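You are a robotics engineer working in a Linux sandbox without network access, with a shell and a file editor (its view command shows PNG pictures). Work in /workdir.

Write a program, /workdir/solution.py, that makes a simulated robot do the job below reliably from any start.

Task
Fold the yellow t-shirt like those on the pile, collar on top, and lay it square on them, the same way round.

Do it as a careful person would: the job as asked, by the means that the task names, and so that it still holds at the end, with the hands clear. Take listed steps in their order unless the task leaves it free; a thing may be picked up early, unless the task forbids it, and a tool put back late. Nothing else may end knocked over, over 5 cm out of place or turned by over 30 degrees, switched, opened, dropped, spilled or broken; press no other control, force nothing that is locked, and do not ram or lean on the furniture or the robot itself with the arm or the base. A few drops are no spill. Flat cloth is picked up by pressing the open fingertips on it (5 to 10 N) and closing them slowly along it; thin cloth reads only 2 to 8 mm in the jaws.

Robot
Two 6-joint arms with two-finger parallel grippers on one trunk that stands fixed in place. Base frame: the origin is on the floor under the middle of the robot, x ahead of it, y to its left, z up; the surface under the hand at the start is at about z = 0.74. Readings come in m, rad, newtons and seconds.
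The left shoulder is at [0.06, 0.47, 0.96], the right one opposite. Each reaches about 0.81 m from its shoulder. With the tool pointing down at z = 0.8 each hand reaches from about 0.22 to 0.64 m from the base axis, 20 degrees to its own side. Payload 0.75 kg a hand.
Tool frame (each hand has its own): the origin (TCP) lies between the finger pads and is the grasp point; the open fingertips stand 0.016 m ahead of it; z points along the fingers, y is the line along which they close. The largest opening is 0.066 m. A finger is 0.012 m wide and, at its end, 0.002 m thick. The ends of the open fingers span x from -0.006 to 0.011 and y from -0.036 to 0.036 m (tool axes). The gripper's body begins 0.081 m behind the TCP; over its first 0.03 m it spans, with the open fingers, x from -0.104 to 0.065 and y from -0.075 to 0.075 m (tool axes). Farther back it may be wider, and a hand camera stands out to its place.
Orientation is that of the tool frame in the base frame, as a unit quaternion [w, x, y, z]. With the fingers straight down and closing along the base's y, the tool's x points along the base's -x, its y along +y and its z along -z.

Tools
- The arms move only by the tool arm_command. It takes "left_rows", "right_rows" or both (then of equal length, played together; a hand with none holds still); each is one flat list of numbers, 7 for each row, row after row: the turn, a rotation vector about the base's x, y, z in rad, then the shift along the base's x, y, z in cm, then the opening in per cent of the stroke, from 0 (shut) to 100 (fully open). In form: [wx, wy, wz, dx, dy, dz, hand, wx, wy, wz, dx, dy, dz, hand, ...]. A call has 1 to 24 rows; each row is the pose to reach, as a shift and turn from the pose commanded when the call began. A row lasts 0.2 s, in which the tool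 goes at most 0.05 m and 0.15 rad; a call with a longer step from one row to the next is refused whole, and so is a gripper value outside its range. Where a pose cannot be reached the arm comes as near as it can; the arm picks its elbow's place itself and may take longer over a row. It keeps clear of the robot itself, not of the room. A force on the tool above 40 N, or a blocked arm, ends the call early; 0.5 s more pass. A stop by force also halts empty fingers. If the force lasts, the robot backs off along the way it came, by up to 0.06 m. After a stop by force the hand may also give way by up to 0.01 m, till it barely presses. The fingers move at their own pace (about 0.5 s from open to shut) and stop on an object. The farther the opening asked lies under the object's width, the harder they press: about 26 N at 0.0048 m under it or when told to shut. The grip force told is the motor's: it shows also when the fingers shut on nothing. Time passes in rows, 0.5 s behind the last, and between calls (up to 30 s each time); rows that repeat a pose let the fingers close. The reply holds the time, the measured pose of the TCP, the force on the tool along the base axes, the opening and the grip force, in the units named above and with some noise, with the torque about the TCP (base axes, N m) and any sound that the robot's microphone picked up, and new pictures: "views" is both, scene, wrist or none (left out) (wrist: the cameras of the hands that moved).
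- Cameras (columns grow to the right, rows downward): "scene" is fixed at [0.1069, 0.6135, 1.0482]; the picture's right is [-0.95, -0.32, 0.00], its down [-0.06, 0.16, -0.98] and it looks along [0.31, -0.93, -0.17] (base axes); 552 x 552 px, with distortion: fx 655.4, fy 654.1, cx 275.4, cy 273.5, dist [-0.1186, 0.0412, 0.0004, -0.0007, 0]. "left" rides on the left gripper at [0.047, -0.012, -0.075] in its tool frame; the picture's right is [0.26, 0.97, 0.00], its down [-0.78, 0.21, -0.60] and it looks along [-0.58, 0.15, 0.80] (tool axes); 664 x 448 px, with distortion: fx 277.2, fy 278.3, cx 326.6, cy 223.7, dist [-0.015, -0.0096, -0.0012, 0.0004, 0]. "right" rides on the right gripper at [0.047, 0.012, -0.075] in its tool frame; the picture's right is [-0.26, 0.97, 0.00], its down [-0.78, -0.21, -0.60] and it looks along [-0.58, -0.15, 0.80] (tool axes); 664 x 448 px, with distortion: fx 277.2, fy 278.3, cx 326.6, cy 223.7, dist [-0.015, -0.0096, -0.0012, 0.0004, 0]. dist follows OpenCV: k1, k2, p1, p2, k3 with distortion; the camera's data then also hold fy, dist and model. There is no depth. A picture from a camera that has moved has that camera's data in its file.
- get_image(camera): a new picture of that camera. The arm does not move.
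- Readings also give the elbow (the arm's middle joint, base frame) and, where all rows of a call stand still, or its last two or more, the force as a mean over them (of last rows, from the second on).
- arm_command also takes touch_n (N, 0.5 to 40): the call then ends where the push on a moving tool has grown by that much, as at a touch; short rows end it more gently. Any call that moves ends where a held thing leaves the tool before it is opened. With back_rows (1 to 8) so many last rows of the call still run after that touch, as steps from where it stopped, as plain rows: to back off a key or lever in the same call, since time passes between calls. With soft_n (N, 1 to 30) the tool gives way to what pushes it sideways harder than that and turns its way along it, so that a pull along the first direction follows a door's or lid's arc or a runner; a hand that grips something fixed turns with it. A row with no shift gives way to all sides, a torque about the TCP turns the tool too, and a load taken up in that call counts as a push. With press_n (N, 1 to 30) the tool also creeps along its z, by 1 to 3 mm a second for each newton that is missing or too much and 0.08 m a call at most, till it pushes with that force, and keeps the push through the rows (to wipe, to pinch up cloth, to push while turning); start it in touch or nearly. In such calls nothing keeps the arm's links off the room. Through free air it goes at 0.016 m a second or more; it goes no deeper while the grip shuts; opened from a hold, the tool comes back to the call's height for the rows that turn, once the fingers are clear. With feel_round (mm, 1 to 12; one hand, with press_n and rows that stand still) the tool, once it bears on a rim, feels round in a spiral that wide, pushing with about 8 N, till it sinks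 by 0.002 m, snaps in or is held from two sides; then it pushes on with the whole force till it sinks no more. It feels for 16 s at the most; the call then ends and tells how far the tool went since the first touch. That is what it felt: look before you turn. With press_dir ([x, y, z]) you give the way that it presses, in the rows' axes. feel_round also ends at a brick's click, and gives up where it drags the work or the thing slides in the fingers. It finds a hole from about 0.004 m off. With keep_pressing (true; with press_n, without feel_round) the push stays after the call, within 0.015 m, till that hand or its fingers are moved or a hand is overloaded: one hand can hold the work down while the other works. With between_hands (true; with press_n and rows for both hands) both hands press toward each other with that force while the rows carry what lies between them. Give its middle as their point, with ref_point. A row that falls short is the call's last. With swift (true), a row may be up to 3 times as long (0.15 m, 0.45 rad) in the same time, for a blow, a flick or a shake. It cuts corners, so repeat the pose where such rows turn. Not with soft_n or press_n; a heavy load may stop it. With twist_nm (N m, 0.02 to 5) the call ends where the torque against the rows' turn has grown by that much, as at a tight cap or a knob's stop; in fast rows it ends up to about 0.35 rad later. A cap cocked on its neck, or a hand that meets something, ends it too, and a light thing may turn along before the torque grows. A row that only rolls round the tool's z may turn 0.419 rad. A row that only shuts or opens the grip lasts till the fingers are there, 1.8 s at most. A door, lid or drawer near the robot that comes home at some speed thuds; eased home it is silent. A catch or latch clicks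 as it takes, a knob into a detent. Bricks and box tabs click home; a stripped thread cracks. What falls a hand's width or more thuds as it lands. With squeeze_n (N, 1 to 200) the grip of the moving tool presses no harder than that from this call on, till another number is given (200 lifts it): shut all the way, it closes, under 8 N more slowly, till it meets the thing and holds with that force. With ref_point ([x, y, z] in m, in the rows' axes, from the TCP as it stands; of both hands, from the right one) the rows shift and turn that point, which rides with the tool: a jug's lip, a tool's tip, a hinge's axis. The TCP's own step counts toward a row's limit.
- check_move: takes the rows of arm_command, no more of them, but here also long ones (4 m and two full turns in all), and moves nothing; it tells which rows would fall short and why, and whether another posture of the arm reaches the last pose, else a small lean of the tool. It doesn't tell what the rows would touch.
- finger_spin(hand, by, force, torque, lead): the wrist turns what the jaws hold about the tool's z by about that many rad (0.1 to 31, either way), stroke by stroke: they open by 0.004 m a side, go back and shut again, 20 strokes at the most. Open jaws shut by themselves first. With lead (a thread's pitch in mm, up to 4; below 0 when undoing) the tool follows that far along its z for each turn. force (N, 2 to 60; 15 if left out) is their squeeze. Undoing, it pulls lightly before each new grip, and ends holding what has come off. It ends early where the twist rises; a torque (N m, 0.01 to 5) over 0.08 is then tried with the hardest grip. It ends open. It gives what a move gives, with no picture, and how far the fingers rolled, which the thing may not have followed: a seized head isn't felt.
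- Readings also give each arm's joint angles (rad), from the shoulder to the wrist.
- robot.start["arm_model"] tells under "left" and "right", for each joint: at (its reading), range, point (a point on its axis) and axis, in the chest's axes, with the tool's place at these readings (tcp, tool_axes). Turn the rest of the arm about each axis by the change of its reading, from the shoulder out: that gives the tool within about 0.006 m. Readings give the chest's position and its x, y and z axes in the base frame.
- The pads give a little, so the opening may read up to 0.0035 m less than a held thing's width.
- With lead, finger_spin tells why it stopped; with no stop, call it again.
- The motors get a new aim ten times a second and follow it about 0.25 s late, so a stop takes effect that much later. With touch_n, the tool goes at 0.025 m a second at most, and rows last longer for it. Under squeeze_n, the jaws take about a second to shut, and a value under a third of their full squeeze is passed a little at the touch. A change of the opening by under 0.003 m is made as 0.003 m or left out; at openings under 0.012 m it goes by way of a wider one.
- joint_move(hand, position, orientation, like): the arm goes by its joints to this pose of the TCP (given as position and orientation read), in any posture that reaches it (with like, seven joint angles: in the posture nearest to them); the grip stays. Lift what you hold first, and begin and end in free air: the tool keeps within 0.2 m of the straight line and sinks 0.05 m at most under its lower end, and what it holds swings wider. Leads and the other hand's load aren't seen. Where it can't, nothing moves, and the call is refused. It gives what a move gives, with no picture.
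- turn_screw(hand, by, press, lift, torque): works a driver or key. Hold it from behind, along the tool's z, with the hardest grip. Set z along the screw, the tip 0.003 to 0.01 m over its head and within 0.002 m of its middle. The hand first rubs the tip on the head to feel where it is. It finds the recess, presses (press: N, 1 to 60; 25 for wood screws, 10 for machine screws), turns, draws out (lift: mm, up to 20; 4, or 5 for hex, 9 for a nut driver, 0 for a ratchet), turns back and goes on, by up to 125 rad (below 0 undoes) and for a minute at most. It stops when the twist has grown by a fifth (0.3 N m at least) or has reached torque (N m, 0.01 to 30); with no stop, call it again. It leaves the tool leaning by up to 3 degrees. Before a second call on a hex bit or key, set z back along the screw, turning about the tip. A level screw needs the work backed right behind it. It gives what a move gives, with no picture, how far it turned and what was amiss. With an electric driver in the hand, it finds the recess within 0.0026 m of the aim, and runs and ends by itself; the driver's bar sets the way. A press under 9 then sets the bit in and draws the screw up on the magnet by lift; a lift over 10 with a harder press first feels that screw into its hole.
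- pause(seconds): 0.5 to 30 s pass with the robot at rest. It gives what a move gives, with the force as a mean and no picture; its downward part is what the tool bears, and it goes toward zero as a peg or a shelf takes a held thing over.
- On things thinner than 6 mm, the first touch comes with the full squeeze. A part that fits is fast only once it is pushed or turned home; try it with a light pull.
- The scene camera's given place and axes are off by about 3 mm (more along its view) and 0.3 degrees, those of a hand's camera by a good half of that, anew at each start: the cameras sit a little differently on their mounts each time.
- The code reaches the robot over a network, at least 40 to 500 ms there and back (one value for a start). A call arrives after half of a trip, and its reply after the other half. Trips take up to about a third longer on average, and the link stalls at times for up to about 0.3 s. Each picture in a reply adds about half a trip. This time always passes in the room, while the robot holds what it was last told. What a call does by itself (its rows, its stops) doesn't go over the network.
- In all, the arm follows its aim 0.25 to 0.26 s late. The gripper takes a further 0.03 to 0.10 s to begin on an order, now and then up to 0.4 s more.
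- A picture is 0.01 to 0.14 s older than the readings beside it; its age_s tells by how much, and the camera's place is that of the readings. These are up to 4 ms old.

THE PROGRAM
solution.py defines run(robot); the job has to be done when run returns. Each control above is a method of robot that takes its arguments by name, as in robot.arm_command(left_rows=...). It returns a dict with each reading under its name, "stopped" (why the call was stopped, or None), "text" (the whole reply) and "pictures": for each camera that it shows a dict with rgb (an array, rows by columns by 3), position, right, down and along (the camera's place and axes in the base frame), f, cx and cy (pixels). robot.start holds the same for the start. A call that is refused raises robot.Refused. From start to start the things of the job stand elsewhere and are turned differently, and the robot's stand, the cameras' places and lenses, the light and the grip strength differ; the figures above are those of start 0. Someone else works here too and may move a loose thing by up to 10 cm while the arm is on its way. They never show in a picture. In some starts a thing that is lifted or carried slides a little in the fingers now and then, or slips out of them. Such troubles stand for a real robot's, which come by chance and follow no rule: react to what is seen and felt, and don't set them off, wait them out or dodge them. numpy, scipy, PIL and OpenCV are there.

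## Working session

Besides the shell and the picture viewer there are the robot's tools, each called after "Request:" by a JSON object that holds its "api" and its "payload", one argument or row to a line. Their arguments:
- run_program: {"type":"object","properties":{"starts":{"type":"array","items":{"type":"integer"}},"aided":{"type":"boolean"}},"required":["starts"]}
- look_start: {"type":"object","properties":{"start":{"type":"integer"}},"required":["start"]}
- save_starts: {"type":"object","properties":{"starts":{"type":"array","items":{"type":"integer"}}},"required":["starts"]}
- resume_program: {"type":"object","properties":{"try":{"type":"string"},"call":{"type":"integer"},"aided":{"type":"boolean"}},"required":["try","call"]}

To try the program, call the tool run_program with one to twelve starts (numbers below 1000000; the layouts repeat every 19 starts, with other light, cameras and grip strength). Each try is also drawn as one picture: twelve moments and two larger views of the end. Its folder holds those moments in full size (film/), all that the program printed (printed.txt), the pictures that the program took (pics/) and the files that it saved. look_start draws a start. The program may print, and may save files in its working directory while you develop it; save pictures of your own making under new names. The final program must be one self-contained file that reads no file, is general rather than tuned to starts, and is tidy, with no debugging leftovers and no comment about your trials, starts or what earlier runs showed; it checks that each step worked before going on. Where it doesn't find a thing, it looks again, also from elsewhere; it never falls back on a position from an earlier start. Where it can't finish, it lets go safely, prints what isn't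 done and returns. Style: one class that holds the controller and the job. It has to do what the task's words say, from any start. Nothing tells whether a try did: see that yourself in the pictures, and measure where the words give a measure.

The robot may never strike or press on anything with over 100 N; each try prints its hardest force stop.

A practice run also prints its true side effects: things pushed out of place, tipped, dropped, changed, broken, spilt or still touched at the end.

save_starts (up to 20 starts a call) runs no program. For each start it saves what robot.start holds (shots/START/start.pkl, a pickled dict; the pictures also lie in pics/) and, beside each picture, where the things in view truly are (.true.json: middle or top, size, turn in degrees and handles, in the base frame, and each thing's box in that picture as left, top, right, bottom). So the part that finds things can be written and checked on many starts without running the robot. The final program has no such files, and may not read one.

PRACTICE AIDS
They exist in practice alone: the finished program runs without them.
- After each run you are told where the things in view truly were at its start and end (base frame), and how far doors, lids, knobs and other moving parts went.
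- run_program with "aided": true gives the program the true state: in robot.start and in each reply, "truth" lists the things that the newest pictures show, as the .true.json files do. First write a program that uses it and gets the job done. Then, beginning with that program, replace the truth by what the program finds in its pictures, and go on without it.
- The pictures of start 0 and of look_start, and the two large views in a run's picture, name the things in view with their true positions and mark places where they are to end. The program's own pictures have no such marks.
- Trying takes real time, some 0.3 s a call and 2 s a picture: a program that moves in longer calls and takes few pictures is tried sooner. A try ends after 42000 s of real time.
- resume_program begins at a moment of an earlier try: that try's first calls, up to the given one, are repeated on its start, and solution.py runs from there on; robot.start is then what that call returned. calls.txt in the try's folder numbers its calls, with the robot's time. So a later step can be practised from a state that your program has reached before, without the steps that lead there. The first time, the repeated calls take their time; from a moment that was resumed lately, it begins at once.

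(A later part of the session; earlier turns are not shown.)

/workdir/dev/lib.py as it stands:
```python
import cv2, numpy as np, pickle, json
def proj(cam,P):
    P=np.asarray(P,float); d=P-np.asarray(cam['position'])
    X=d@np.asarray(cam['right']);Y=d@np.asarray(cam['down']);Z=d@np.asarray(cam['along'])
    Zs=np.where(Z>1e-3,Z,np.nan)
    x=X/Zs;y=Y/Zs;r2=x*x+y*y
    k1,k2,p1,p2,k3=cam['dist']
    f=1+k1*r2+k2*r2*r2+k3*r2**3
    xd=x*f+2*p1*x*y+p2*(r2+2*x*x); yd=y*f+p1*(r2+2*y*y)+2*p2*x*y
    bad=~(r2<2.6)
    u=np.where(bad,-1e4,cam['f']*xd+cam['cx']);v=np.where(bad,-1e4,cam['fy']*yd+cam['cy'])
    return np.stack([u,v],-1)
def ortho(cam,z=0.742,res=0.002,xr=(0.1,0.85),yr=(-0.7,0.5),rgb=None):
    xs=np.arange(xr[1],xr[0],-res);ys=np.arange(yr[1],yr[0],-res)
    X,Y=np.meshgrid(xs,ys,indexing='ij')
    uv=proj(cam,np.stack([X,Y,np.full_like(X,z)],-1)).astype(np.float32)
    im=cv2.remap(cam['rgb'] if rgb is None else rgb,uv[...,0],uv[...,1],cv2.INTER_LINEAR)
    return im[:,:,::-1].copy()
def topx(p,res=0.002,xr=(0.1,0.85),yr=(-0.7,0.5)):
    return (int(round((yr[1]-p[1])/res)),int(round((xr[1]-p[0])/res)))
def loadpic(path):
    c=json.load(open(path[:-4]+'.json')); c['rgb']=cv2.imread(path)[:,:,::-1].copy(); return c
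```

```bash
cd /workdir && sed -n 672,740p dev/core.py; ls runs | tail -40; cat dev/score.py; cat dev/t10.py; cat dev/zoom.py
```

```text
    # ------------------------------------------------------------------ the job

    def achieve(self, act, fault):
        """Acts till a new look finds no fault. After a mishap the hands let go before they look."""
        for attempt in range(self.TRIES):
            self.wary = attempt == 0
            try:
                act()
            except Trouble as mishap:
                print(f"Looking again: {mishap}.")
                self.withdraw()
            found = fault()
            if not found:
                return
        raise Trouble(found)

    def find_shirt_and_pile(self):
        views = [self.take(hand) for hand in HANDS]
        for offset in self.OFFSETS:
            views += self.look("near", offset) + self.look("pile", offset) + self.look("table", offset)
            frame, shape, cover = self.rough_frame(views[-2:])
            if cover > 0.6 and self.calibrate(views, frame, shape) > 0.85:
                self.cloth = self.filled(to_table(self.frame, self.outline(self.shape)))
                self.yellow = self.cloth
                return self.find_pile(views[-4:-2])
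            views, self.errors = [], {hand: np.zeros(12) for hand in HANDS}
        raise Trouble("no flat T-shirt is to be seen")

    def slide_flat_shirt(self):
        """Draws the flat shirt, by the end that leads, to where both hands reach its corners."""
        length = self.shape[self.NECK, 0]
        shifts = [to_table(self.FLAT_PLACE, (u, 0)) - to_table(self.frame, (u, 0)) for u in (0, length)]
        by_collar = shifts[0][0] > 0 if abs(shifts[0][0]) > 0.015 else abs(shifts[1][1]) > abs(shifts[0][1])
        spots = {hand: ((0.78 if by_collar else 0.22) * length, SIDE[hand] * 0.78 * self.shape[self.HEM, 1]) for hand in HANDS}
        starts = {hand: to_table(self.frame, spot) for hand, spot in spots.items()}
        ends = {hand: to_table(self.FLAT_PLACE, spot) for hand, spot in spots.items()}
        turned = {hand: self.pose(hand, 1.1 * ends[hand] - 0.1 * starts[hand], 0.0, down(0), 0)[1] for hand in HANDS}
        self.hover({hand: [self.pose(hand, starts[hand], 0.07, turned[hand], 0)] for hand in HANDS}, 0.003)
        self.settle({hand: [self.pose(hand, starts[hand], 0.012, turned[hand], 0)] for hand in HANDS}, step=0.03)
        self.press({hand: [STAY] for hand in HANDS}, 4, rows=4)
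        self.press({hand: [(self.aim[hand][0] + np.r_[1.1 * (ends[hand] - starts[hand]), 0], None, None)] for hand in HANDS},
                   4, rows=5, hold=1)
        self.let_go({hand: [(0, 0, 0.03, 0), (-0.03, 0.03 * SIDE[hand], 0.09, 50)] for hand in HANDS})

    def flat_shirt_fault(self):
        views = self.survey()
        moments = cv2.moments(self.outline(self.shape).astype(np.float32))
        guess = np.r_[self.cells(self.cloth).mean(0) - heading(self.frame[2]) * moments["m10"] / moments["m00"], self.frame[2]]
        self.frame, share = self.fit_frame(views, guess)
        if share < 0.7:
            self.frame, share = self.fit_frame(views, self.rough_frame(views, self.shape)[0])
        if share < 0.5:
            raise Trouble("the shirt no longer lies flat")
        return None if self.in_flat_place() else "the flat shirt won't slide into the hands' reach"

    def in_flat_place(self):
        return np.all(np.abs(self.frame - self.FLAT_PLACE) < [0.02, 0.035, 7])

    def side_spots(self, near):
        """Where a side is taken, in the shirt's frame: the near hand at the cuff, the far hand at the hem's corner."""
        side = SIDE[near]
        low, high = self.shape[[self.CUFF_LOW, self.CUFF_HIGH]] * [1, side]
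        slant = bearing(high - low)
        return {near: (low + high) / 2 - 0.032 * heading(slant + 90 * side),
                OTHER[near]: np.array([self.P["corner_u"], side * (self.shape[self.HEM, 1] - self.P["corner_v"])])}, slant

    def still_out(self, near):
        """The hands whose parts of this side lie unfolded."""
        points = self.cloth_points()
015_start5
015_start6
015_start7
015_start9
016_start0
016_start1
016_start12
016_start13
016_start14
016_start15
016_start16
016_start4
016_start5
016_start6
016_start7
016_start9
019_start0
019_start1
019_start12
019_start13
019_start14
019_start15
019_start16
019_start4
019_start5
019_start6
019_start7
019_start9
020_start19
020_start20
020_start23
020_start24
020_start25
020_start26
020_start27
020_start28
020_start31
020_start33
020_start34
020_start35
"""true end state in the pile's frame (aided runs)"""
import sys,pickle; sys.path.insert(0,'/workdir/dev')
from cal_view import *
for r in runs(sys.argv[1]):
    L=pickle.load(open(r+'/log.pkl','rb')); pile=None
    for tag,rep,st in L:
        tr=(rep.get('scene_truth') or [])+(rep.get('truth') or [])
        f=sorted([t for t in tr if 'folded' in t['name']],key=lambda t:-t['centre'][2])
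        if f and f[0]['centre'][2]>.76: pile=np.r_[f[0]['centre'][:2],f[0]['yaw']+90]
        if tag in sys.argv[2].split(','):
            s=[t for t in tr if t['name']=='yellow t-shirt']
            if not s: continue
            s=s[0]; c=to_frame(pile,np.array(s['corners'])[:,:2]); c=c[np.argsort(np.arctan2(c[:,1],c[:,0]))]
            ang=np.mean([wrap(bearing(c[1]-c[0])),wrap(bearing(c[2]-c[3])),wrap(bearing(c[2]-c[1])-90),wrap(bearing(c[3]-c[0])-90)])
            mm=lambda a:str(np.round(np.array(a)*1000).astype(int).tolist()).replace(' ','')
            print(r.split('/')[-1],tag,'ctr',mm(to_frame(pile,s['centre'][:2])),'corners',mm(c),'yaw %.0f'%ang,'neck',mm(to_frame(pile,s['neck'][:2])),'top',s['top_z'],'z',s['centre'][2])
import sys,pickle; sys.path.insert(0,'/workdir/dev')
from cal_view import *
mm=lambda a:str(np.round(np.array(a)*1000).astype(int).tolist()).replace(' ','')
rows=[]
for r in runs(sys.argv[1]):
    L=pickle.load(open(r+'/log.pkl','rb')); i0=[i for i,x in enumerate(L) if x[0]=='spun']
    if not i0: continue
    i0=i0[0]; F=L[i0][2]['frame']; out=[]; ims=[]
    for i in range(i0+1,len(L)):
        if L[i][0].startswith('pinch'): break
        g=restore(L,i); p,R=g.true_pose('right'); w=g.reading['right_grip_width']; tips=[p+.016*R[:,2]+s*R[:,1]*w/2 for s in(-1,1)]
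        out.append(' '.join(mm(np.r_[to_frame(F,t[:2])[1],t[2]-g.table]) for t in tips))
        if L[i][1].get('pictures'): ims.append(L[i][1]['pictures']['right']['rgb'])
    print(r.split('/')[-1],'W',mm(L[i0][2]['folded']['width']),' | '.join(out[-4:]),'w',mm(w*10),L[i-2][1]['right_contact_force'],L[i-1][1]['right_contact_force'])
    im=ims[0][::-1,::-1,::-1][60:400,110:560]; im=np.clip(im*min(2.2,235/max(np.percentile(im[...,2],97),1)),0,255).astype(np.uint8); im=cv2.resize(im,(315,238),interpolation=cv2.INTER_AREA); cv2.putText(im,r.split('start')[1],(3,14),0,.5,(255,255,255)); rows.append(im)
while len(rows)%4: rows.append(rows[0]*0)
cv2.imwrite('/workdir/dev/s.png',np.vstack([np.hstack(rows[i:i+4]) for i in range(0,len(rows),4)]))
"""zoom.py runglob tag,tag [perRow]: scene camera crops round the shirt"""
import sys,pickle; sys.path.insert(0,'/workdir/dev')
from cal_view import *
ims=[]; W,H=320,190
for r in runs(sys.argv[1]):
    L=pickle.load(open(r+'/log.pkl','rb'))
    for tag in sys.argv[2].split(','):
        idx=[i for i,x in enumerate(L) if x[0]==tag]; im=np.zeros((H,W,3),np.uint8)
        if idx:
            i=idx[0]; c=L[picture(L,i,'scene')][1]['pictures']['scene']; st=L[i][2]
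            p=np.r_[st['pile']['frame'][:2],.8 if tag[:3]!='lay' else .83] if tag[:2] in('en','sq','la') else np.r_[st['frame'][:2],.77]
            if tag.startswith('side'): p=np.r_[to_table(st['frame'],(.22,0)),.76]
            u=proj(c,p[None])[0]; s=W/(c['f']*(.55 if tag.startswith('side') else .37)/np.linalg.norm(p-c['position']))
            im=cv2.warpAffine(c['rgb'][...,::-1].copy(),np.array([[s,0,W/2-s*u[0]],[0,s,H/2-s*u[1]]]),(W,H),flags=cv2.INTER_CUBIC)
            im=np.clip(im*min(2.2,235/max(np.percentile(im[...,2],97),1)),0,255).astype(np.uint8)
        cv2.putText(im,r.split('start')[1]+' '+tag,(3,12),0,.42,(255,255,255)); ims.append(im)
n=int(sys.argv[3]) if len(sys.argv)>3 else 4
while len(ims)%n: ims.append(ims[0]*0)
cv2.imwrite('/workdir/dev/s.png',np.vstack([np.hstack(ims[i:i+n]) for i in range(0,len(ims),n)]))
```

```bash
cd /workdir && for d in runs/019_* runs/020_*; do echo "== $d"; grep -E "^(pinch|lay|spun|sq|packet)" $d/notes.txt | tail -9 | cut -c1-150; done 2>&1 | head -260
```

```text
== runs/019_start0
pinch3 t=110 [0.003,0.0044]
packet t=125 [0.39,0.002,177.979,0.211,0.201] None
spun t=148 [0.359,-0.167,0.685,0.208,0.191] [0.364,-0.437,1.555] None
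pinch4 t=161 [0.0074]
lay1 t=164 [0.0067]
lay2 t=167 [0.0067]
lay3 t=169 [0.0067]
sq1 t=178 [-0.006,0.0,4.0] 0.004
sq2 t=194 [-0.006,0.0,3.0] 0.004
== runs/019_start1
pinch3 t=107 [0.0036,0.0031]
packet t=122 [0.386,-0.02,181.072,0.215,0.202] None
spun t=144 [0.323,-0.2,27.209,0.216,0.19] [0.427,-0.446,25.223] None
pinch4 t=157 [0.0086]
lay1 t=160 [0.0078]
lay2 t=162 [0.0078]
lay3 t=165 [0.0078]
sq1 t=174 [-0.004,-0.006,-1.0] 0.006
sq2 t=190 [-0.004,-0.006,-2.0] 0.007
== runs/019_start12
pinch3 t=107 [0.0031,0.0042]
packet t=122 [0.395,-0.004,183.78,0.215,0.198] None
spun t=146 [0.412,-0.169,2.966,0.214,0.191] [0.403,-0.434,-2.331] None
pinch4 t=158 [0.0073]
lay1 t=160 [0.0073]
lay2 t=163 [0.0073]
lay3 t=166 [0.0073]
sq1 t=174 [-0.004,0.0,6.0] 0.004
sq2 t=189 [-0.004,0.0,6.0] 0.004
== runs/019_start13
pinch3 t=98 [0.005,0.0022]
packet t=112 [0.4,-0.011,182.372,0.21,0.198] None
spun t=133 [0.315,-0.178,28.194,0.213,0.191] [0.341,-0.446,24.595] None
pinch4 t=145 [0.0076]
lay1 t=148 [0.007]
lay2 t=150 [0.007]
lay3 t=152 [0.007]
sq1 t=160 [-0.002,0.002,9.0] 0.004
sq2 t=175 [-0.004,0.0,9.0] 0.003
== runs/019_start14
pinch4 t=116 [0.002]
packet t=131 [0.422,0.007,182.794,0.209,0.203] None
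spun t=153 [0.311,-0.169,21.269,0.21,0.19] [0.386,-0.427,17.874] None
pinch5 t=165 [0.0056]
lay1 t=168 [0.0056]
lay2 t=171 [0.0056]
lay3 t=173 [0.0056]
sq1 t=182 [-0.002,0.094,-25.0] 0.008
sq2 t=197 [-0.008,0.044,-25.0] 0.022
== runs/019_start15
pinch3 t=98 [0.0029,0.0048]
packet t=111 [0.402,-0.011,179.04,0.224,0.207] None
spun t=131 [0.385,-0.169,4.629,0.216,0.202] [0.379,-0.441,-1.489] None
pinch4 t=142 [0.0073]
lay1 t=144 [0.0067]
lay2 t=146 [0.0067]
lay3 t=148 [0.0067]
sq1 t=155 [-0.01,-0.012,7.0] 0.005
sq2 t=168 [-0.01,-0.012,7.0] 0.005
== runs/019_start16
pinch8 t=217 [0.0036]
pinch9 t=224 [0.0039]
spun2 t=234 [0.403,-0.113,7.055,0.205,0.179] [0.399,-0.409,-2.964] the packet won't turn the pile's way round
pinch10 t=246 [0.0062]
lay1 t=249 [0.0057]
lay2 t=251 [0.0057]
lay3 t=254 [0.0057]
sq1 t=261 [0.002,0.034,3.0] 0.004
sq2 t=276 [0.004,0.026,2.0] 0.004
== runs/019_start4
pinch3 t=107 [0.0029,0.0032]
packet t=122 [0.389,-0.007,183.042,0.213,0.2] None
spun t=144 [0.349,-0.192,5.024,0.214,0.196] [0.355,-0.458,2.873] None
pinch4 t=156 [0.0064]
lay1 t=159 [0.0061]
lay2 t=162 [0.0061]
lay3 t=164 [0.0061]
sq1 t=172 [-0.004,0.08,-25.0] 0.012
sq2 t=188 [-0.004,0.064,-25.0] 0.014
== runs/019_start5
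pinch3 t=110 [0.0037,0.0043]
packet t=125 [0.396,-0.012,181.993,0.211,0.202] None
spun t=150 [0.416,-0.127,-4.739,0.211,0.196] [0.362,-0.392,-11.362] None
pinch4 t=162 [0.008]
lay1 t=165 [0.0077]
lay2 t=168 [0.0077]
lay3 t=171 [0.0077]
sq1 t=180 [-0.002,-0.002,5.0] 0.004
sq2 t=195 [-0.002,-0.002,5.0] 0.004
== runs/019_start6
pinch3 t=104 [0.0041,0.0023]
packet t=118 [0.406,-0.0,182.145,0.212,0.202] None
spun t=140 [0.4,-0.125,2.294,0.212,0.19] [0.409,-0.398,3.008] None
pinch4 t=152 [0.0081]
lay1 t=155 [0.0081]
lay2 t=158 [0.0081]
lay3 t=160 [0.0081]
sq1 t=168 [-0.004,0.006,9.0] 0.005
sq2 t=183 [-0.002,0.006,9.0] 0.005
== runs/019_start7
pinch3 t=94 [0.0018,0.0038]
packet t=106 [0.393,-0.026,180.422,0.218,0.199] None
spun t=127 [0.342,-0.102,0.961,0.217,0.201] [0.335,-0.364,-0.623] None
pinch4 t=136 [0.0059]
lay1 t=139 [0.0059]
lay2 t=141 [0.0059]
lay3 t=142 [0.0059]
sq1 t=148 [0.0,-0.002,1.0] 0.004
sq2 t=161 [0.0,-0.002,1.0] 0.004
== runs/019_start9
pinch4 t=104 [0.0022]
packet t=116 [0.407,0.017,183.385,0.211,0.203] None
spun t=136 [0.37,-0.165,12.226,0.212,0.193] [0.423,-0.43,12.321] None
pinch5 t=147 [0.0071]
lay1 t=149 [0.0068]
lay2 t=151 [0.0068]
lay3 t=153 [0.0068]
sq1 t=160 [0.0,-0.004,4.0] 0.005
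sq2 t=174 [0.0,-0.004,4.0] 0.004
== runs/020_start19
pinch2 t=61 [0.0046,0.0035]
pinch3 t=96 [0.0029,0.0029]
packet t=109 [0.402,-0.004,184.416,0.209,0.204] None
spun t=131 [0.364,-0.159,-0.144,0.207,0.192] [0.364,-0.437,1.611] None
pinch4 t=141 [0.0067]
lay1 t=143 [0.0049]
lay2 t=145 [0.0049]
lay3 t=148 [0.0049]
sq1 t=156 [0.018,0.012,-9.0]
== runs/020_start20
pinch2 t=58 [0.0052,0.0033]
pinch3 t=92 [0.0056,0.0041]
packet t=105 [0.395,0.0,182.455,0.211,0.209] None
spun t=125 [0.313,-0.196,21.575,0.213,0.199] [0.427,-0.446,25.494] None
pinch4 t=136 [0.007]
lay1 t=137 [0.0063]
lay2 t=139 [0.0063]
lay3 t=142 [0.0063]
sq1 t=149 [0.01,0.0,0.0]
== runs/020_start23
pinch2 t=58 [0.0044,0.0033]
pinch3 t=91 [0.0046,0.0047]
packet t=104 [0.393,-0.008,182.881,0.216,0.197] None
spun t=123 [0.344,-0.194,8.59,0.214,0.194] [0.353,-0.459,3.134] None
pinch4 t=133 [0.0075]
lay1 t=134 [0.0072]
lay2 t=136 [0.0072]
lay3 t=139 [0.0072]
sq1 t=146 [0.016,0.006,-3.0]
== runs/020_start24
spun2 t=168 [0.415,-0.127,-1.61,0.21,0.191] [0.36,-0.394,-11.221] None
pinch7 t=179 [0.0022]
pinch8 t=185 [0.0]
pinch9 t=192 [0.0]
spun3 t=201 [0.412,-0.091,3.503,0.21,0.186] [0.361,-0.394,-11.264] the packet won't turn the pile's way round
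pinch10 t=212 [0.0]
pinch11 t=219 [0.0]
pinch12 t=226 [0.0]
spun4 t=235 [0.415,-0.086,2.89,0.21,0.193] [0.36,-0.394,-11.195] the packet won't turn the pile's way round
== runs/020_start25
pinch2 t=63 [0.0055,0.0035]
pinch3 t=99 [0.0047,0.0043]
packet t=113 [0.399,-0.009,183.217,0.212,0.203] None
spun t=133 [0.391,-0.128,11.747,0.208,0.197] [0.408,-0.398,3.138] None
pinch4 t=145 [0.0075]
lay1 t=146 [0.0065]
lay2 t=149 [0.0065]
lay3 t=152 [0.0065]
sq1 t=160 [0.012,0.0,-2.0]
== runs/020_start26
pinch2 t=58 [0.0038,0.0042]
pinch3 t=91 [0.0044,0.0032]
packet t=103 [0.396,-0.006,180.092,0.214,0.21] None
spun t=124 [0.35,-0.09,-0.427,0.209,0.207] [0.336,-0.363,-0.794] None
pinch4 t=133 [0.006]
lay1 t=135 [0.005]
lay2 t=137 [0.005]
lay3 t=140 [0.005]
sq1 t=147 apart
== runs/020_start27
pinch2 t=56 [0.004,0.0031]
pinch3 t=90 [0.0025,0.0043]
packet t=102 [0.4,0.004,180.614,0.213,0.202] None
spun t=124 [0.443,-0.177,-12.773,0.21,0.191] [0.344,-0.433,-22.178] None
pinch4 t=133 [0.0059]
lay1 t=134 [0.005]
lay2 t=136 [0.005]
lay3 t=139 [0.005]
sq1 t=145 apart
== runs/020_start28
packet t=117 [0.398,-0.016,186.143,0.201,0.202] None
spun t=139 [0.373,-0.157,23.466,0.197,0.192] [0.424,-0.431,12.209] the packet won't turn the pile's way round
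spun2 t=154 [0.368,-0.176,12.039,0.199,0.193] [0.424,-0.431,12.026] None
pinch4 t=166 [0.0043]
lay1 t=168 [0.0038]
lay2 t=170 [0.0038]
lay3 t=174 [0.0038]
sq1 t=182 [0.01,0.02,-5.0]
sq2 t=197 [0.01,0.016,-2.0]
== runs/020_start31
pinch3 t=93 [0.0041,0.0052]
packet t=106 [0.396,-0.001,182.633,0.211,0.215] None
spun t=128 [0.42,-0.158,16.367,0.215,0.202] [0.404,-0.436,-2.445] the packet won't turn the pile's way round
spun2 t=141 [0.411,-0.167,2.539,0.21,0.207] [0.404,-0.436,-2.493] None
pinch4 t=151 [0.0081]
lay1 t=152 [0.0074]
lay2 t=154 [0.0074]
lay3 t=158 [0.0074]
sq1 t=164 [0.008,0.0,-5.0]
== runs/020_start33
pinch2 t=64 [0.0048,0.0042]
pinch3 t=101 [0.0045,0.0046]
packet t=115 [0.399,-0.01,179.923,0.211,0.201] None
spun t=137 [0.315,-0.167,16.684,0.213,0.19] [0.386,-0.428,17.93] None
pinch4 t=149 [0.008]
lay1 t=150 [0.0074]
lay2 t=153 [0.0074]
lay3 t=156 [0.0075]
sq1 t=164 [0.016,0.006,-5.0]
== runs/020_start34
pinch2 t=63 [0.0046,0.0032]
pinch3 t=99 [0.005,0.0029]
packet t=112 [0.396,-0.018,182.156,0.213,0.202] None
spun t=134 [0.385,-0.164,5.0,0.211,0.2] [0.379,-0.442,-1.131] None
pinch4 t=145 [0.0086]
lay1 t=146 [0.0071]
lay2 t=149 [0.0071]
lay3 t=152 [0.0073]
sq1 t=159 [0.018,0.004,-4.0]
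== runs/020_start35
pinch2 t=65 [0.005,0.0031]
pinch3 t=103 [0.0038,0.0023]
packet t=118 [0.386,-0.005,184.008,0.215,0.209] None
spun t=142 [0.41,-0.126,-3.316,0.214,0.201] [0.399,-0.407,-2.606] None
pinch4 t=153 [0.0083]
lay1 t=155 [0.0077]
lay2 t=158 [0.0077]
lay3 t=161 [0.0077]
sq1 t=169 [0.014,0.0,0.0]
```

```bash
cd /workdir && wc -l dev/e*.py && cat dev/e5.py | head -80; ls runs | cut -d_ -f1 | uniq -c
```

```text
   20 dev/e1.py
   20 dev/e2.py
   39 dev/e3.py
   62 dev/e4.py
   46 dev/e5.py
   83 dev/e6.py
   43 dev/e7.py
   27 dev/e8.py
  340 total
def side(b,h,c=.094,u=.26,ins=.014,op=45,D=.032,top=.75,htop=1.,over=.003,hover=.008,end=.03,hend=.014,hl=0):
    s=SG[h]; f='right' if h=='left' else 'left'; t=h[0]
    e=np.array([.495,Y0+s*.232]); n=dirn(24*s)*s; m=e-n*D
    hm=np.array([u+op*.00033,Y0+s*(.1675-ins)]); Rh=level(f,np.r_[hm,.76],85*s)
    b.go('pre'+t,**{h:(np.r_[m,.88],within(h,np.r_[m,.88],ori(24*s)),60),f:((.29,Y0,.88),level(f,(.29,Y0,.88),70*s),op)})
    grab2(b,t,{h:(m,n,level(h,np.r_[m,.76],24*s),60),f:(hm,-dirn(85*s)*np.sign(dirn(85*s)[0]),Rh,op)})
    d=abs(m[1]-Y0)-c; ps=arcp(m,np.array([m[0],Y0+s*(c-d-over)]),top*d,end)
    dh=abs(hm[1]-Y0)-c; ph=arcp(hm,np.array([hm[0],Y0+s*(c-dh-hover)]),htop*dh,hend)
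    A=[(p,within(h,p,ori(24*s*(1-2*(i+1)/6))),0) for i,p in enumerate(ps)]
    B=[(p,rot([s*np.radians(hl)*(i+1)/6,0,0])@Rh,0) for i,p in enumerate(ph)]
    b.go('up'+t,**{h:A[:3],f:B[:3]},v=.025,views='both')
    b.go('down'+t,**{h:A[3:],f:B[3:]},v=.025,views='both')
    p,R=b.cmd[h]; q=p+[-.012,-s*.025,.01]; R2=within(h,q,R,.585); r=b.cmd[f][0]
    b.go('open'+t,**{h:[(p+[0,0,.002],None,35),(p+[-.002,-.004*s,.004],None,45),(q,R2,45),(q+[-.01,0,.03],None,45),(q+[-.05,.06*s,.09],None,60)],
                     f:[(r+[0,0,.002],None,25),(r+[0,-.003*s,.004],None,35),(r+[0,-.015*s,.012],None,35),(r+[0,-.025*s,.035],None,35),(r+[.02,-.08*s,.10],None,60)]},v=.025)
def look(b,tag,h='left',what='strip'):
    f='right' if h=='left' else 'left'
    b.go(tag,**{h:vpose(VIEW[h,what]),f:((.33,.25*SG[f],1.05),ori(-30*SG[f]),100)},v=.048,w=.145,hold=1,views='both')
def half(b,D=.035,top=.75,xe=.235,end=.03,back=20,op=65,yawe=36):
    G={};P={}
    for h in SG:
        s=SG[h]; n=dirn(-36*s)*s; m=np.array([.618,Y0+s*.090])-n*D
        G[h]=(m,n,level(h,np.r_[m+n*.02,.76],-36*s),op)
        ps=arcp(m,np.array([xe,m[1]]),top*(m[0]-xe)/2,end,8); P[h]=[]
        for i,p in enumerate(ps):
            k=(i+1)/8; P[h].append((p,within(h,p,rot([0,np.radians(back)*max(0,2*k-1),0])@ori(s*(-36+(36+yawe)*k))),0))
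    b.go('preh',**{h:(np.r_[G[h][0]+[-.04,.05*SG[h]],.87],G[h][2],op) for h in G})
    grab2(b,'c',G,zs=.78,zh=.82)
    b.go('upc',**{h:P[h][:4] for h in P},v=.03,views='both')
    b.go('downc',**{h:P[h][4:] for h in P},v=.03,views='both')
    b.go('openc',**{h:[(b.cmd[h][0]+[0,0,.002],None,40),(b.cmd[h][0]+[0,.004*SG[h],.006],None,50),(b.cmd[h][0]+[0,.025*SG[h],.03],None,50),(b.cmd[h][0]+[.04,.08*SG[h],.10],None,60)] for h in P},v=.025)
def run(robot):
    b=Bot(robot); k=which(robot)
    try:
        S,C={1:({},{}),
           4:(dict(op=30),dict(D=.045,op=80)),
           5:(dict(ins=.008),dict(yawe=0)),
           6:(dict(ins=.02,hl=10),dict(top=.55)),
           7:(dict(htop=.7,top=.6),dict(top=.95)),
           9:(dict(hover=.018),dict(end=.05)),
           12:(dict(op=60,u=.265),dict(xe=.225,back=25)),
           14:(dict(hend=.03,end=.045),dict(D=.028,op=55))}[k]
        for h in (('left','right') if k in (1,5,7,12) else ('right','left')):
            side(b,h,**S); look(b,'look1' if not b.n else 'look2',h); b.n+=1
        half(b,**C); look(b,'look3','left','packet')
    finally: b.save()
      1 002
      4 003
      8 004
     12 005
      8 006
     10 007
      1 008
      1 009
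      8 010
     10 011
     10 012
     12 013
     12 014
     12 015
     12 016
     12 019
     12 020
```

```bash
cd /workdir && cat dev/e6.py dev/e7.py dev/e8.py | cut -c1-220 | head -220
```

```text
def sleeve_spec(h,X,c,D=.032,top=.75,over=.003,end=.03):
    s=SG[h]; e=np.array([.495+X,Y0+s*.232]); n=dirn(24*s)*s; m=e-n*D
    d=abs(m[1]-Y0)-c; ps=arcp(m,np.array([m[0],Y0+s*(c-d-over)]),top*d,end)
    A=[(p,within(h,p,ori(24*s*(1-2*(i+1)/6))),0) for i,p in enumerate(ps)]
    p,R,_=A[-1]; q=p+[-.012,-s*.025,.01]; R2=within(h,q,R,.585)
    rel=[(p+[0,0,.002],None,35),(p+[-.002,-.004*s,.004],None,45),(q,R2,45),(q+[-.01,0,.03],None,45),(q+[-.05,.06*s,.09],None,60)]
    return (np.r_[m,.88],within(h,np.r_[m,.88],ori(24*s)),60),(m,n,level(h,np.r_[m,.76],24*s),60),A,rel,-n*.008
def side(b,h,X=0,c=.098,a=.275,ins=.014,op=45,htop=1.,hover=.014,hend=.014,hl=0):
    s=SG[h]; f='right' if h=='left' else 'left'; t=h[0]
    pre,G,A,rel,dp=sleeve_spec(h,X,c)
    hm=np.array([a,Y0+s*(.1675-ins)]); Rh=level(f,np.r_[hm,.76],85*s)
    b.go('pre'+t,**{h:pre,f:((.29,Y0,.88),level(f,(.29,Y0,.88),70*s),op)})
    grab3(b,t,{h:G,f:(hm,-dirn(85*s)*np.sign(dirn(85*s)[0]),Rh,op)},{h:dp,f:np.array([.004,-s*.007])})
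    dh=abs(hm[1]-Y0)-c; ph=arcp(hm,np.array([hm[0],Y0+s*(c-dh-hover)]),htop*dh,hend)
    B=[(p,rot([s*np.radians(hl)*(i+1)/6,0,0])@Rh,0) for i,p in enumerate(ph)]
    b.go('up'+t,**{h:A[:3],f:B[:3]},v=.025,views='both')
    b.go('down'+t,**{h:A[3:],f:B[3:]},v=.025,views='both')
    r=b.cmd[f][0]
    b.go('open'+t,**{h:rel,f:[(r+[0,0,.002],None,25),(r+[0,-.003*s,.004],None,35),(r+[0,-.015*s,.012],None,35),(r+[0,-.025*s,.035],None,35),(r+[.02,-.08*s,.10],None,60)]},v=.025)
def hemfirst(b,h,X=0,c=.098,a=.278,ins=.014,op=60,htop=1.,hover=.014,hend=.014,l0=33,l1=-15):
    s=SG[h]; f='right' if h=='left' else 'left'; t=h[0]
    hm=np.array([a,Y0+s*(.1675-ins)]); R=lambda l:ori(90*s,l,-90*s)
    b.go('pre'+t,**{h:(np.r_[hm,.88],R(l0),op),f:((.33,.25*SG[f],1.0),ori(-30*SG[f]),100)})
    grab3(b,'h'+t,{h:(hm,np.array([-1.,0]),R(l0),op)},{h:np.array([.004,-s*.007])})
    dh=abs(hm[1]-Y0)-c; ph=arcp(hm,np.array([hm[0],Y0+s*(c-dh-hover)]),htop*dh,hend)
    b.go('hdown'+t,**{h:[(p,R(l0+(l1-l0)*(i+1)/6),0) for i,p in enumerate(ph)]},v=.025,views='both')
    r=b.cmd[h][0]; pre,G,A,rel,dp=sleeve_spec(h,X,c)
    b.go('hopen'+t,**{h:[(r+[0,0,.002],None,25),(r+[0,-.003*s,.004],None,35),(r+[0,-.015*s,.012],None,35),(r+[0,-.015*s,.05],None,35),pre]},v=.04,views='both')
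    grab3(b,t,{h:G},{h:dp})
    b.go('down'+t,**{h:A},v=.025,views='both'); b.go('open'+t,**{h:rel},v=.025)
def half(b,X=0,D=.037,top=.75,xe=.235,end=.045,back=20,op=65,yawe=36):
    G={};P={};dp={}
    for h in SG:
        s=SG[h]; n=dirn(-36*s)*s; m=np.array([.618+X,Y0+s*.093])-n*D; dp[h]=-n*.008
        G[h]=(m,n,level(h,np.r_[m+n*.02,.76],-36*s),op)
        ps=arcp(m,np.array([xe+X,m[1]]),top*(m[0]-xe-X)/2,end,8); P[h]=[]
        for i,p in enumerate(ps):
            k=(i+1)/8; P[h].append((p,within(h,p,rot([0,np.radians(back)*max(0,2*k-1),0])@ori(s*(-36+(36+yawe)*k))),0))
    b.go('preh',**{h:(np.r_[G[h][0]+[-.04,.05*SG[h]],.87],G[h][2],op) for h in G})
    grab3(b,'c',G,dp,zs=.78,zh=.82)
    b.go('downc',**P,v=.035,views='both')
    b.go('openc',**{h:[(b.cmd[h][0]+[0,0,.002],None,40),(b.cmd[h][0]+[0,.004*SG[h],.006],None,50),(b.cmd[h][0]+[0,.025*SG[h],.03],None,50),(b.cmd[h][0]+[.04,.08*SG[h],.10],None,60)] for h in P},v=.025)
def foldedge(b):
    cam=b.last['pictures']['left']; f=cam['rgb'].astype(float); m=((f[...,1]-f[...,2])/(f[...,1]+f[...,2]+10)>.2)
    return m
def transfer(b,k,D=.045,op=90,xf=.425,hang=.26,drag=.03,low=False,shake=0,zend=.022):
    h='right'; px,py,a=PILES[k]; u=np.array([np.cos(np.radians(a)),np.sin(np.radians(a))]); top=.782+.016
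    m=np.array([xf-D,Y0]); R0=level(h,np.r_[m+[.03,0],.76],90)
    b.go('pret',right=(np.r_[m,.9],R0,op),left=((.36,.1,1.1),ori(-60),100))
    grab3(b,'t',{h:(m,np.array([1.,0]),R0,op)},{h:np.array([-.008,0])},zs=.79,zh=.84,press=8)
    b.go('lift',right=[(np.r_[m+[-.03,0],.86],ori(90),0),(np.r_[m+[-.1,0],.76+hang],ori(90),0)],views='both')
    F=np.array([px,py])-u*(.1145-D/2); S=F+u*(.2+drag); zs=top+(.12 if low else .2)
    if low: S=F+u*.26
    b.go('carry',right=(np.r_[S,top+hang-.02],ori(0),0),v=.04); b.go('carry',right=(None,ori(-90+a),0),hold=1,views='both')
    if shake:
        p=b.cmd[h][0]; b.go('shake',right=[(p+np.r_[u*d,0],None,0) for d in (-.03,.03,-.03,.03,0)],v=.1,swift=True,hold=2,views='both')
    b.go('lay1',right=[(np.r_[S-u*(0 if low else .02),zs],None,0),(np.r_[F+u*(.1+drag/2),top+.085],None,0)],v=.03,views='both')
    b.go('lay2',right=[(np.r_[F+u*drag,top+zend+.012],None,0),(np.r_[F,top+zend],None,0)],v=.025,hold=1,views='both')
    p=b.cmd[h][0]
    b.go('opent',right=[(p+[0,0,.002],None,40),(p+[0,0,.006],None,60),(p+[0,0,.04],None,60),(p+[.03,0,.12],None,100)],v=.03)
    b.go('look4',right=vpose(VIEW['right','pile']),left=vpose(VIEW['left','packet']),v=.048,w=.145,hold=1,views='both')
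def run(robot):
    b=Bot(robot); k=which(robot); b.w=''
    try:
        mode,S,T={1:('far',dict(),dict()),
           4:('far',dict(),dict(low=True)),
           5:('far',dict(),dict(D=.03,op=70,shake=1)),
           6:('shift',dict(a=.278,op=60),dict(D=.06,op=100)),
           7:('shift',dict(a=.278,op=60,hl=20),dict(low=True,shake=1)),
           9:('shift',dict(a=.272,op=55,ins=.02,hl=10),dict(drag=.06)),
           12:('shift',dict(a=.278,op=60,ins=.008,hover=.02),dict(D=.035,op=80,drag=0)),
           14:('hem',dict(),dict()),
           15:('hem',dict(ins=.02,hover=.025),dict(low=True)),
           16:('hem',dict(l0=20,hover=.02,ins=.01),dict(shake=1))}[k]
        X=0 if mode=='far' else .05
        if X: slide(b,'fwd',{h:np.array([.555,Y0+SG[h]*.13]) for h in SG},np.array([X+.004,0]))
        for h in ('right','left'):
            (hemfirst if mode=='hem' else side)(b,h,X,**S)
        look(b,'look2','left')
        if X: slide(b,'back',{h:np.array([.33,Y0+SG[h]*.075]) for h in SG},np.array([-X-.004,0]),zs=.78)
        half(b); look(b,'look3','left','packet')
        transfer(b,k,**T)
    finally: b.save(); print(b.w)
def hemover(b,two=True,D=.035,op=70,top=.8,end=.045,short=.03,lean=22,v=.058):
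    x0,yc,w=near_end(b,.746); b.w+=f' hem {x0:.3f} {yc:.3f} {w:.3f}'
    G={};P={};dp={}; hs=('left','right') if two else ('right',); xe=x0+.448-short-D*.8
    for h in hs:
        s=SG[h]; m=np.array([x0+D,yc+s*v*two]); dp[h]=np.array([.008,0])
        R0=ori(90*s,lean,-90*s) if two else ori(-90)
        G[h]=(m,np.array([-1.,0]),R0,op)
        ps=arcp(m,np.array([xe,(Y0+s*v*two)]),top*(xe-m[0])/2,end,8); P[h]=[(p,within(h,p,R0),0) for p in ps]
    pre={h:(np.r_[G[h][0]+[0,.06*SG[h]*two],.9],G[h][2],op) for h in G}
    if not two: b.go('park',left=((.33,.3,1.05),ori(-30),100))
    b.go('preh',**pre)
    grab3(b,'c',G,dp,zs=.78,zh=.82)
    b.go('upc',**{h:P[h][:4] for h in P},v=.03,views='both')
    b.go('downc',**{h:P[h][4:] for h in P},v=.03,views='both')
    def out(h):
        p,R=b.cmd[h]; s=SG[h]
        return [(p+[0,0,.002],None,40),(p+[-.002,.004*s,.008],None,50),(p+[-.015,.02*s,.035],None,50),(p+[-.08,.10*s,.10],None,60)]
    b.go('openc',**{h:out(h) for h in P},v=.025)
    b.go('look3',left=((.33,.3,1.05),ori(-30),100),right=vpose(VIEW['right','strip']),v=.048,w=.145,hold=1,views='both')
def transfer(b,k,D=.04,op=90,hang=.25,drag=.03,low=False,zend=.022,lean=0):
    h='right'; px,py,a=PILES[k]; u=np.array([np.cos(np.radians(a)),np.sin(np.radians(a))]); top=.782+.016
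    x0,yc,w=near_end(b,.757); b.w+=f' fold {x0:.3f} {yc:.3f} {w:.3f}'
    m=np.array([x0+D,yc]); R0=level(h,np.r_[m,.76],90)
    b.go('pret',right=(np.r_[m,.9],R0,op))
    grab3(b,'t',{h:(m,np.array([-1.,0]),R0,op)},{h:np.array([.008,0])},zs=.79,zh=.84,press=8)
    p1=np.r_[m+[.02,-.01],.87]; p2=np.r_[m+[.06,-.06],.76+hang]
    b.go('lift',right=[(p1,within(h,p1,ori(90)),0),(p2,within(h,p2,ori(90)),0)],views='both')
    F=np.array([px,py])-u*(.1145-D/2); S=F+u*(.2+drag); zs=top+(.12 if low else .2)
    if low: S=F+u*.26
    W=lambda p,y:(p,within(h,p,ori(y)),0)
    b.go('carry',right=[W(np.r_[(p2[:2]+S)/2,top+hang],0),W(np.r_[S,top+hang-.01],-90+a)],v=.04,hold=1,views='both')
    b.go('lay1',right=[W(np.r_[S-u*(0 if low else .02),zs],-90+a),W(np.r_[F+u*(.1+drag/2),top+.085],-90+a)],v=.03,views='both')
    b.go('lay2',right=[(np.r_[F+u*drag,top+zend+.012],ori(-90+a),0),(np.r_[F,top+zend],None,0)],v=.025,hold=1,views='both')
    p=b.cmd[h][0]
    b.go('opent',right=[(p+[0,0,.002],None,40),(p+[0,0,.006],None,60),(p+[0,0,.04],None,60),(p+[.03,0,.12],None,100)],v=.03)
    b.go('look4',right=vpose(VIEW['right','pile']),v=.048,w=.145,hold=1,views='both')
def run(robot):
    b=Bot(robot); k=which(robot); b.w=''
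    b.cmd={'left':vpose(VIEW['left','strip'])[:2],'right':(np.array((.33,-.25,1.05)),ori(30))}
    try:
        H,T={9:(dict(),dict()),7:(dict(two=False),dict(low=True)),6:(dict(D=.04),dict(low=True)),12:(dict(two=False,top=.6),dict(D=.05,op=100))}[k]
        hemover(b,**H); transfer(b,k,**T)
    finally: b.save(); print(b.w)
def run(robot):
    b=Bot(robot)
    park=lambda h:((.3,.34*SG[h],1.06),ori(-20*SG[h]),100)
    def both(tag,f): b.go(tag,**{h:f(h,SG[h]) for h in SG},v=.048,w=.145,hold=2,views='wrist')
    def one(tag,h,P):
        f='right' if h=='left' else 'left'
        b.go(tag+h[0],**{h:P,f:park(f)},v=.048,w=.145,hold=2,views='wrist')
    try:
        b.log.append(('start',{k:v for k,v in robot.start.items()},dict(b.cmd)))
        both('shirt',lambda h,s:vpose(VIEW[h,'shirt']))
        both('mid',lambda h,s:((.28,.22*s+Y0,1.0),ori(-40*s),100))
        both('low',lambda h,s:((.27,.22*s+Y0,.85),ori(-40*s),100))
        both('cuff',lambda h,s:((.52,Y0+.21*s,.84),within(h,(.52,Y0+.21*s,.84),ori(24*s)),100))
        both('slide',lambda h,s:((.555,Y0+.15*s,.84),within(h,(.555,Y0+.15*s,.84),ori(0)),100))
        both('park',lambda h,s:park(h))
        for h in SG:
            s=SG[h]
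            one('strip',h,vpose(VIEW[h,'strip']))
            one('hem',h,((.27,Y0+.06*s,.88),ori(90*s,22,-90*s),100))
            p=(.27,Y0-.13*s,.88); one('far',h,(p,level(h,p,-85*s),100))
            if h=='left':
                one('packet',h,vpose(VIEW[h,'packet'])); both('park2',lambda h,s:park(h))
        h='right'; p=(.47,Y0,.86)
        one('fold',h,(p,level(h,p,90),100))
        one('pile',h,vpose(VIEW[h,'pile']))
        one('pilelow',h,((.36,-.36,.95),ori(-90),100))
    finally: b.save()
```

```bash
cd /workdir && OMP_NUM_THREADS=1 python3 dev/t10.py '019_*' | cut -c1-200; OMP_NUM_THREADS=1 python3 dev/t10.py '020_*' | cut -c1-200; grep -E "^t=" runs/020_start27/trace.txt | awk '{print $1,$2}' | tail -22 | tr '\n' ';'
```

```text
019_start0 W 191 [-113,66] [-50,78] | [-115,15] [-52,27] | [-114,-1] [-51,10] | [-54,6] [-47,7] w 74 [1.0, -0.5, 8.8] [-3.9, -5.9, 8.0]
019_start1 W 190 [-117,66] [-54,78] | [-116,14] [-53,26] | [-115,-3] [-52,9] | [-57,4] [-49,6] w 86 [-0.2, -0.3, 7.3] [-0.8, -5.1, 8.4]
019_start4 W 196 [-118,67] [-55,78] | [-120,13] [-57,25] | [-120,-1] [-57,11] | [-53,5] [-47,8] w 64 [-3.4, -3.0, 18.5] [0.8, -0.9, 7.2]
019_start5 W 196 [-123,63] [-60,74] | [-116,13] [-53,24] | [-116,-1] [-53,11] | [-51,5] [-43,8] w 80 [-3.5, -2.6, 19.3] [-0.1, -2.1, 7.8]
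019_start6 W 190 [-117,67] [-54,78] | [-115,15] [-52,26] | [-114,-1] [-51,11] | [-50,7] [-43,10] w 81 [-1.8, -1.8, 13.1] [-0.4, -0.5, 7.5]
019_start7 W 201 [-120,63] [-54,73] | [-119,13] [-54,25] | [-119,-2] [-54,11] | [-52,3] [-46,5] w 59 [-1.4, -1.6, 16.3] [0.6, -1.7, 7.6]
019_start9 W 193 [-118,63] [-55,74] | [-115,14] [-52,25] | [-116,-1] [-53,10] | [-50,4] [-43,7] w 71 [-1.8, -2.1, 13.7] [0.8, -1.0, 6.7]
019_start12 W 191 [-122,61] [-60,72] | [-115,15] [-53,27] | [-114,-1] [-51,11] | [-52,7] [-45,10] w 73 [-1.4, -0.8, 11.1] [-0.1, -1.8, 7.6]
019_start13 W 191 [-117,65] [-54,76] | [-116,13] [-53,24] | [-116,-2] [-53,9] | [-57,5] [-50,7] w 76 [-2.7, -3.7, 17.4] [-1.2, -3.8, 8.6]
019_start14 W 190 [-112,67] [-49,79] | [-114,14] [-51,25] | [-115,-2] [-52,9] | [-53,3] [-47,4] w 56 [-1.7, -2.9, 14.6] [-0.7, -3.7, 7.9]
019_start15 W 202 [-125,64] [-60,75] | [-121,14] [-56,25] | [-122,-2] [-57,9] | [-60,3] [-52,4] w 73 [-2.7, -3.7, 13.0] [-5.4, -5.7, 9.9]
019_start16 W 197 [-126,62] [-61,74] | [-121,14] [-56,25] | [-120,-3] [-55,9] | [-53,2] [-48,4] w 49 [-0.4, -1.4, 10.4] [0.5, -1.6, 8.8]
020_start19 W 192 [-118,63] [-56,85] | [-114,13] [-52,36] | [-113,-1] [-51,22] | [-53,6] [-46,8] w 67 [-2.9, -4.6, 19.3] [-1.6, -4.0, 11.1]
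020_start20 W 199 [-117,68] [-57,90] | [-116,13] [-56,35] | [-116,-2] [-56,21] | [-61,2] [-54,4] w 70 [-1.3, -2.2, 11.7] [-0.4, -4.9, 12.6]
020_start23 W 194 [-113,65] [-53,87] | [-114,15] [-54,37] | [-114,-1] [-54,21] | [-55,4] [-48,6] w 75 [-2.3, -2.5, 13.1] [-3.8, -5.8, 10.9]
020_start24 W 196 [-129,62] [-69,84] | [-123,14] [-63,35] | [-124,-2] [-64,20] | [-67,2] [-64,4] w 34 [-4.6, -4.0, 15.2] [-5.2, -4.1, 12.7]
020_start25 W 197 [-122,67] [-60,90] | [-117,14] [-55,37] | [-117,-3] [-55,20] | [-64,1] [-57,3] w 75 [-3.9, -2.5, 9.4] [-4.7, -5.6, 10.2]
020_start26 W 207 [-119,62] [-59,84] | [-119,13] [-59,36] | [-119,0] [-59,23] | [-58,5] [-53,7] w 60 [-4.8, -6.1, 21.5] [-4.8, -6.4, 11.8]
020_start27 W 191 [-118,61] [-56,84] | [-115,15] [-53,38] | [-114,0] [-53,23] | [-53,3] [-47,5] w 59 [-4.4, -3.3, 14.5] [-6.6, -5.2, 12.6]
020_start28 W 192 [-143,63] [-84,85] | [-136,12] [-77,34] | [-136,-1] [-78,22] | [-84,3] [-80,4] w 43 [-4.6, -4.8, 19.1] [-3.7, -4.8, 10.5]
020_start31 W 202 [-129,60] [-71,81] | [-126,14] [-68,35] | [-125,-2] [-67,21] | [-69,3] [-62,6] w 81 [-2.4, -3.2, 13.7] [-4.8, -5.6, 11.5]
020_start33 W 190 [-110,65] [-50,88] | [-111,14] [-51,36] | [-113,-1] [-53,21] | [-61,3] [-53,6] w 80 [-2.1, -2.5, 14.9] [-4.7, -4.8, 10.2]
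020_start34 W 200 [-121,65] [-61,86] | [-119,13] [-59,35] | [-119,-1] [-59,21] | [-65,3] [-57,6] w 86 [-4.4, -5.2, 17.6] [-2.5, -5.2, 13.2]
020_start35 W 201 [-125,60] [-64,82] | [-117,14] [-56,36] | [-117,1] [-56,24] | [-57,7] [-49,9] w 83 [-4.6, -5.7, 17.5] [-4.8, -5.1, 11.6]
t=102.2 real=1849;t=107.9 real=1863;t=108.7 real=1866;t=109.9 real=1878;t=111.3 real=1925;t=117.2 real=2310;t=118.7 real=2386;t=121.1 real=2428;t=123.7 real=2435;t=126.7 real=2444;t=128.0 real=2448;t=129.2 real=2451;t=131.0 real=2492;t=133.2 real=2569;t=134.3 real=2617;t=136.2 real=2685;t=139.0 real=2791;t=140.1 real=2832;t=142.5 real=2871;t=145.3 real=2879;t=147.1 real=2884;t=147.8 real=2885;
```

```bash
cd /workdir && for d in runs/019_* runs/020_*; do echo "$(basename $d) $(grep -E '^side2' $d/notes.txt | tail -1 | cut -d' ' -f3-4) $(grep -E '^lay1' $d/notes.txt | cut -d' ' -f3) $(grep -E '^sq1' $d/notes.txt | cut -d' ' -f3)"; done; cat dev/cal_view.py; python3 -c "import mujoco" 2>&1
```

```text
019_start0 [0.28,-0.013,1.138] [0.176,0.166,0.172,0.166,0.177] [0.0067] [-0.006,0.0,4.0]
019_start1 [0.278,-0.02,1.698] [0.182,0.178,0.177,0.172,0.181] [0.0078] [-0.004,-0.006,-1.0]
019_start12 [0.276,-0.018,1.64] [0.179,0.178,0.176,0.176,0.181] [0.0073] [-0.004,0.0,6.0]
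019_start13 [0.274,-0.024,2.664] [0.186,0.18,0.178,0.177,0.177] [0.007] [-0.002,0.002,9.0]
019_start14 [0.273,-0.02,1.648] [0.184,0.181,0.176,0.176,0.174] [0.0056] [-0.002,0.094,-25.0]
019_start15 [0.274,-0.024,0.125] [0.178,0.178,0.179,0.183,0.187] [0.0067] [-0.01,-0.012,7.0]
019_start16 [0.278,-0.022,2.451] [0.176,0.172,0.168,0.164,0.169] [0.0057] [0.002,0.034,3.0]
019_start4 [0.277,-0.018,2.057] [0.181,0.181,0.178,0.175,0.18] [0.0061] [-0.004,0.08,-25.0]
019_start5 [0.278,-0.018,1.981] [0.177,0.176,0.175,0.176,0.18] [0.0077] [-0.002,-0.002,5.0]
019_start6 [0.277,-0.021,1.941] [0.176,0.178,0.177,0.175,0.175] [0.0081] [-0.004,0.006,9.0]
019_start7 [0.275,-0.027,2.736] [0.181,0.179,0.177,0.176,0.179] [0.0059] [0.0,-0.002,1.0]
019_start9 [0.274,-0.02,1.809] [0.174,0.172,0.169,0.172,0.176] [0.0068] [0.0,-0.004,4.0]
020_start19 [0.277,-0.024,2.817] [0.169,0.171,0.178,0.176,0.182] [0.0049] [0.018,0.012,-9.0]
020_start20 [0.274,-0.032,3.889] [0.186,0.186,0.186,0.188,0.192] [0.0063] [0.01,0.0,0.0]
020_start23 [0.273,-0.028,3.027] [0.18,0.181,0.183,0.18,0.184] [0.0072] [0.016,0.006,-3.0]
020_start24 [0.278,-0.017,2.014] [0.186,0.182,0.181,0.179,0.183]  
020_start25 [0.275,-0.021,1.557] [0.175,0.178,0.179,0.182,0.186] [0.0065] [0.012,0.0,-2.0]
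020_start26 [0.277,-0.019,2.269] [0.179,0.176,0.175,0.169,0.185] [0.005] apart
020_start27 [0.278,-0.02,2.468] [0.176,0.175,0.174,0.175,0.177] [0.005] apart
020_start28 [0.277,-0.021,2.191] [0.175,0.178,0.177,0.173,0.174] [0.0038] [0.01,0.02,-5.0]
020_start31 [0.278,-0.023,2.476] [0.189,0.185,0.182,0.183,0.186] [0.0074] [0.008,0.0,-5.0]
020_start33 [0.275,-0.023,2.554] [0.171,0.172,0.175,0.179,0.189] [0.0074] [0.016,0.006,-5.0]
020_start34 [0.276,-0.025,2.72] [0.185,0.184,0.184,0.181,0.185] [0.0071] [0.018,0.004,-4.0]
020_start35 [0.277,-0.019,2.122] [0.177,0.18,0.179,0.181,0.181] [0.0077] [0.014,0.0,0.0]
"""calibrated top views: cal_view.py runglob H tag:cam:x0,x1,y0,y1[:height] ... [/n]"""
import sys,pickle,glob,re; sys.path.insert(0,'/workdir/dev')
from core import *
from lib import proj
class R: pass
def restore(L,i):
    r=R(); r.start=L[0][1]; f=ShirtFolder(r); tag,rep,st=L[i]; f.reading.update(rep)
    for k in('errors','table','frame','shape'):
        if k in st: setattr(f,k,st[k])
    return f
def runs(g): return sorted([r for x in g.split(',') for r in glob.glob('/workdir/runs/'+x)],key=lambda s:(s[:17],int(re.findall(r'start(\d+)',s)[0])))
def picture(L,i,cam):
    """the newest picture of cam at or before entry i, with the entry that took it"""
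    for j in range(i,-1,-1):
        if cam in (L[j][1].get('pictures') or {}) and (cam=='scene' or L[j][0] in('call','start')): return j
if __name__=='__main__':
    H=int(sys.argv[2]); specs=[a for a in sys.argv[3:] if not a.startswith('/')]; per=int(([a[1:] for a in sys.argv[3:] if a.startswith('/')] or [1])[0]); rows=[]
    for r in runs(sys.argv[1]):
        L=pickle.load(open(r+'/log.pkl','rb')); row=[]
        for sp in specs:
            a=sp.split(':'); idx=[i for i,x in enumerate(L) if x[0]==a[0]]; cam=a[1]; box=a[2] if len(a)>2 else ''
            if box=='pile': p=L[idx[-1] if idx else -1][2]['pile']['frame']; box=f"{p[0]-.17},{p[0]+.17},{p[1]-.15},{p[1]+.15}"
            if box and box[0]!='p': x0,x1,y0,y1=map(float,box.split(',')); W=int(H*(y1-y0)/(x1-x0))
            elif box: l,t,rr,b=map(int,box[1:].split(',')); W=int(H*(rr-l)/(b-t))
            else: W=H if cam=='scene' else int(H*1.48)
            im=np.zeros((H,W,3),np.uint8)
            if idx:
                j=picture(L,idx[-1],cam); c=dict(L[j][1]['pictures'][cam]); im=c['rgb']
                if box and box[0]!='p':
                    f=restore(L,j); f.errors=L[idx[-1]][2]['errors']
                    if cam!='scene': pos,ax=f.camera(f.take(cam)); c.update(position=pos,right=ax[0],down=ax[1],along=ax[2])
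                    X,Y=np.meshgrid(np.linspace(x1,x0,2*H),np.linspace(y1,y0,2*W),indexing='ij')
                    uv=proj(c,np.stack([X,Y,np.full_like(X,.74+(float(a[3]) if len(a)>3 else .008))],-1)).astype(np.float32); im=cv2.remap(im,uv[...,0],uv[...,1],cv2.INTER_CUBIC)
                elif box: im=im[t:b,l:rr]
                elif cam!='scene': im=im[::-1,::-1]
                im=cv2.resize(np.ascontiguousarray(im[...,::-1]),(W,H),interpolation=cv2.INTER_AREA if im.shape[0]>H else cv2.INTER_CUBIC)
                im=np.clip(im*min(2.2,235/max(np.percentile(im[...,2],97),1)),0,255).astype(np.uint8)
            cv2.putText(im,r.split('start')[1]+' '+a[0],(3,12),0,0.42,(255,255,255),1); row.append(im)
        rows.append(np.hstack(row))
    while len(rows)%per: rows.append(np.zeros_like(rows[0]))
    cv2.imwrite('/workdir/dev/s.png',np.vstack([np.hstack(rows[i:i+per]) for i in range(0,len(rows),per)]))
```

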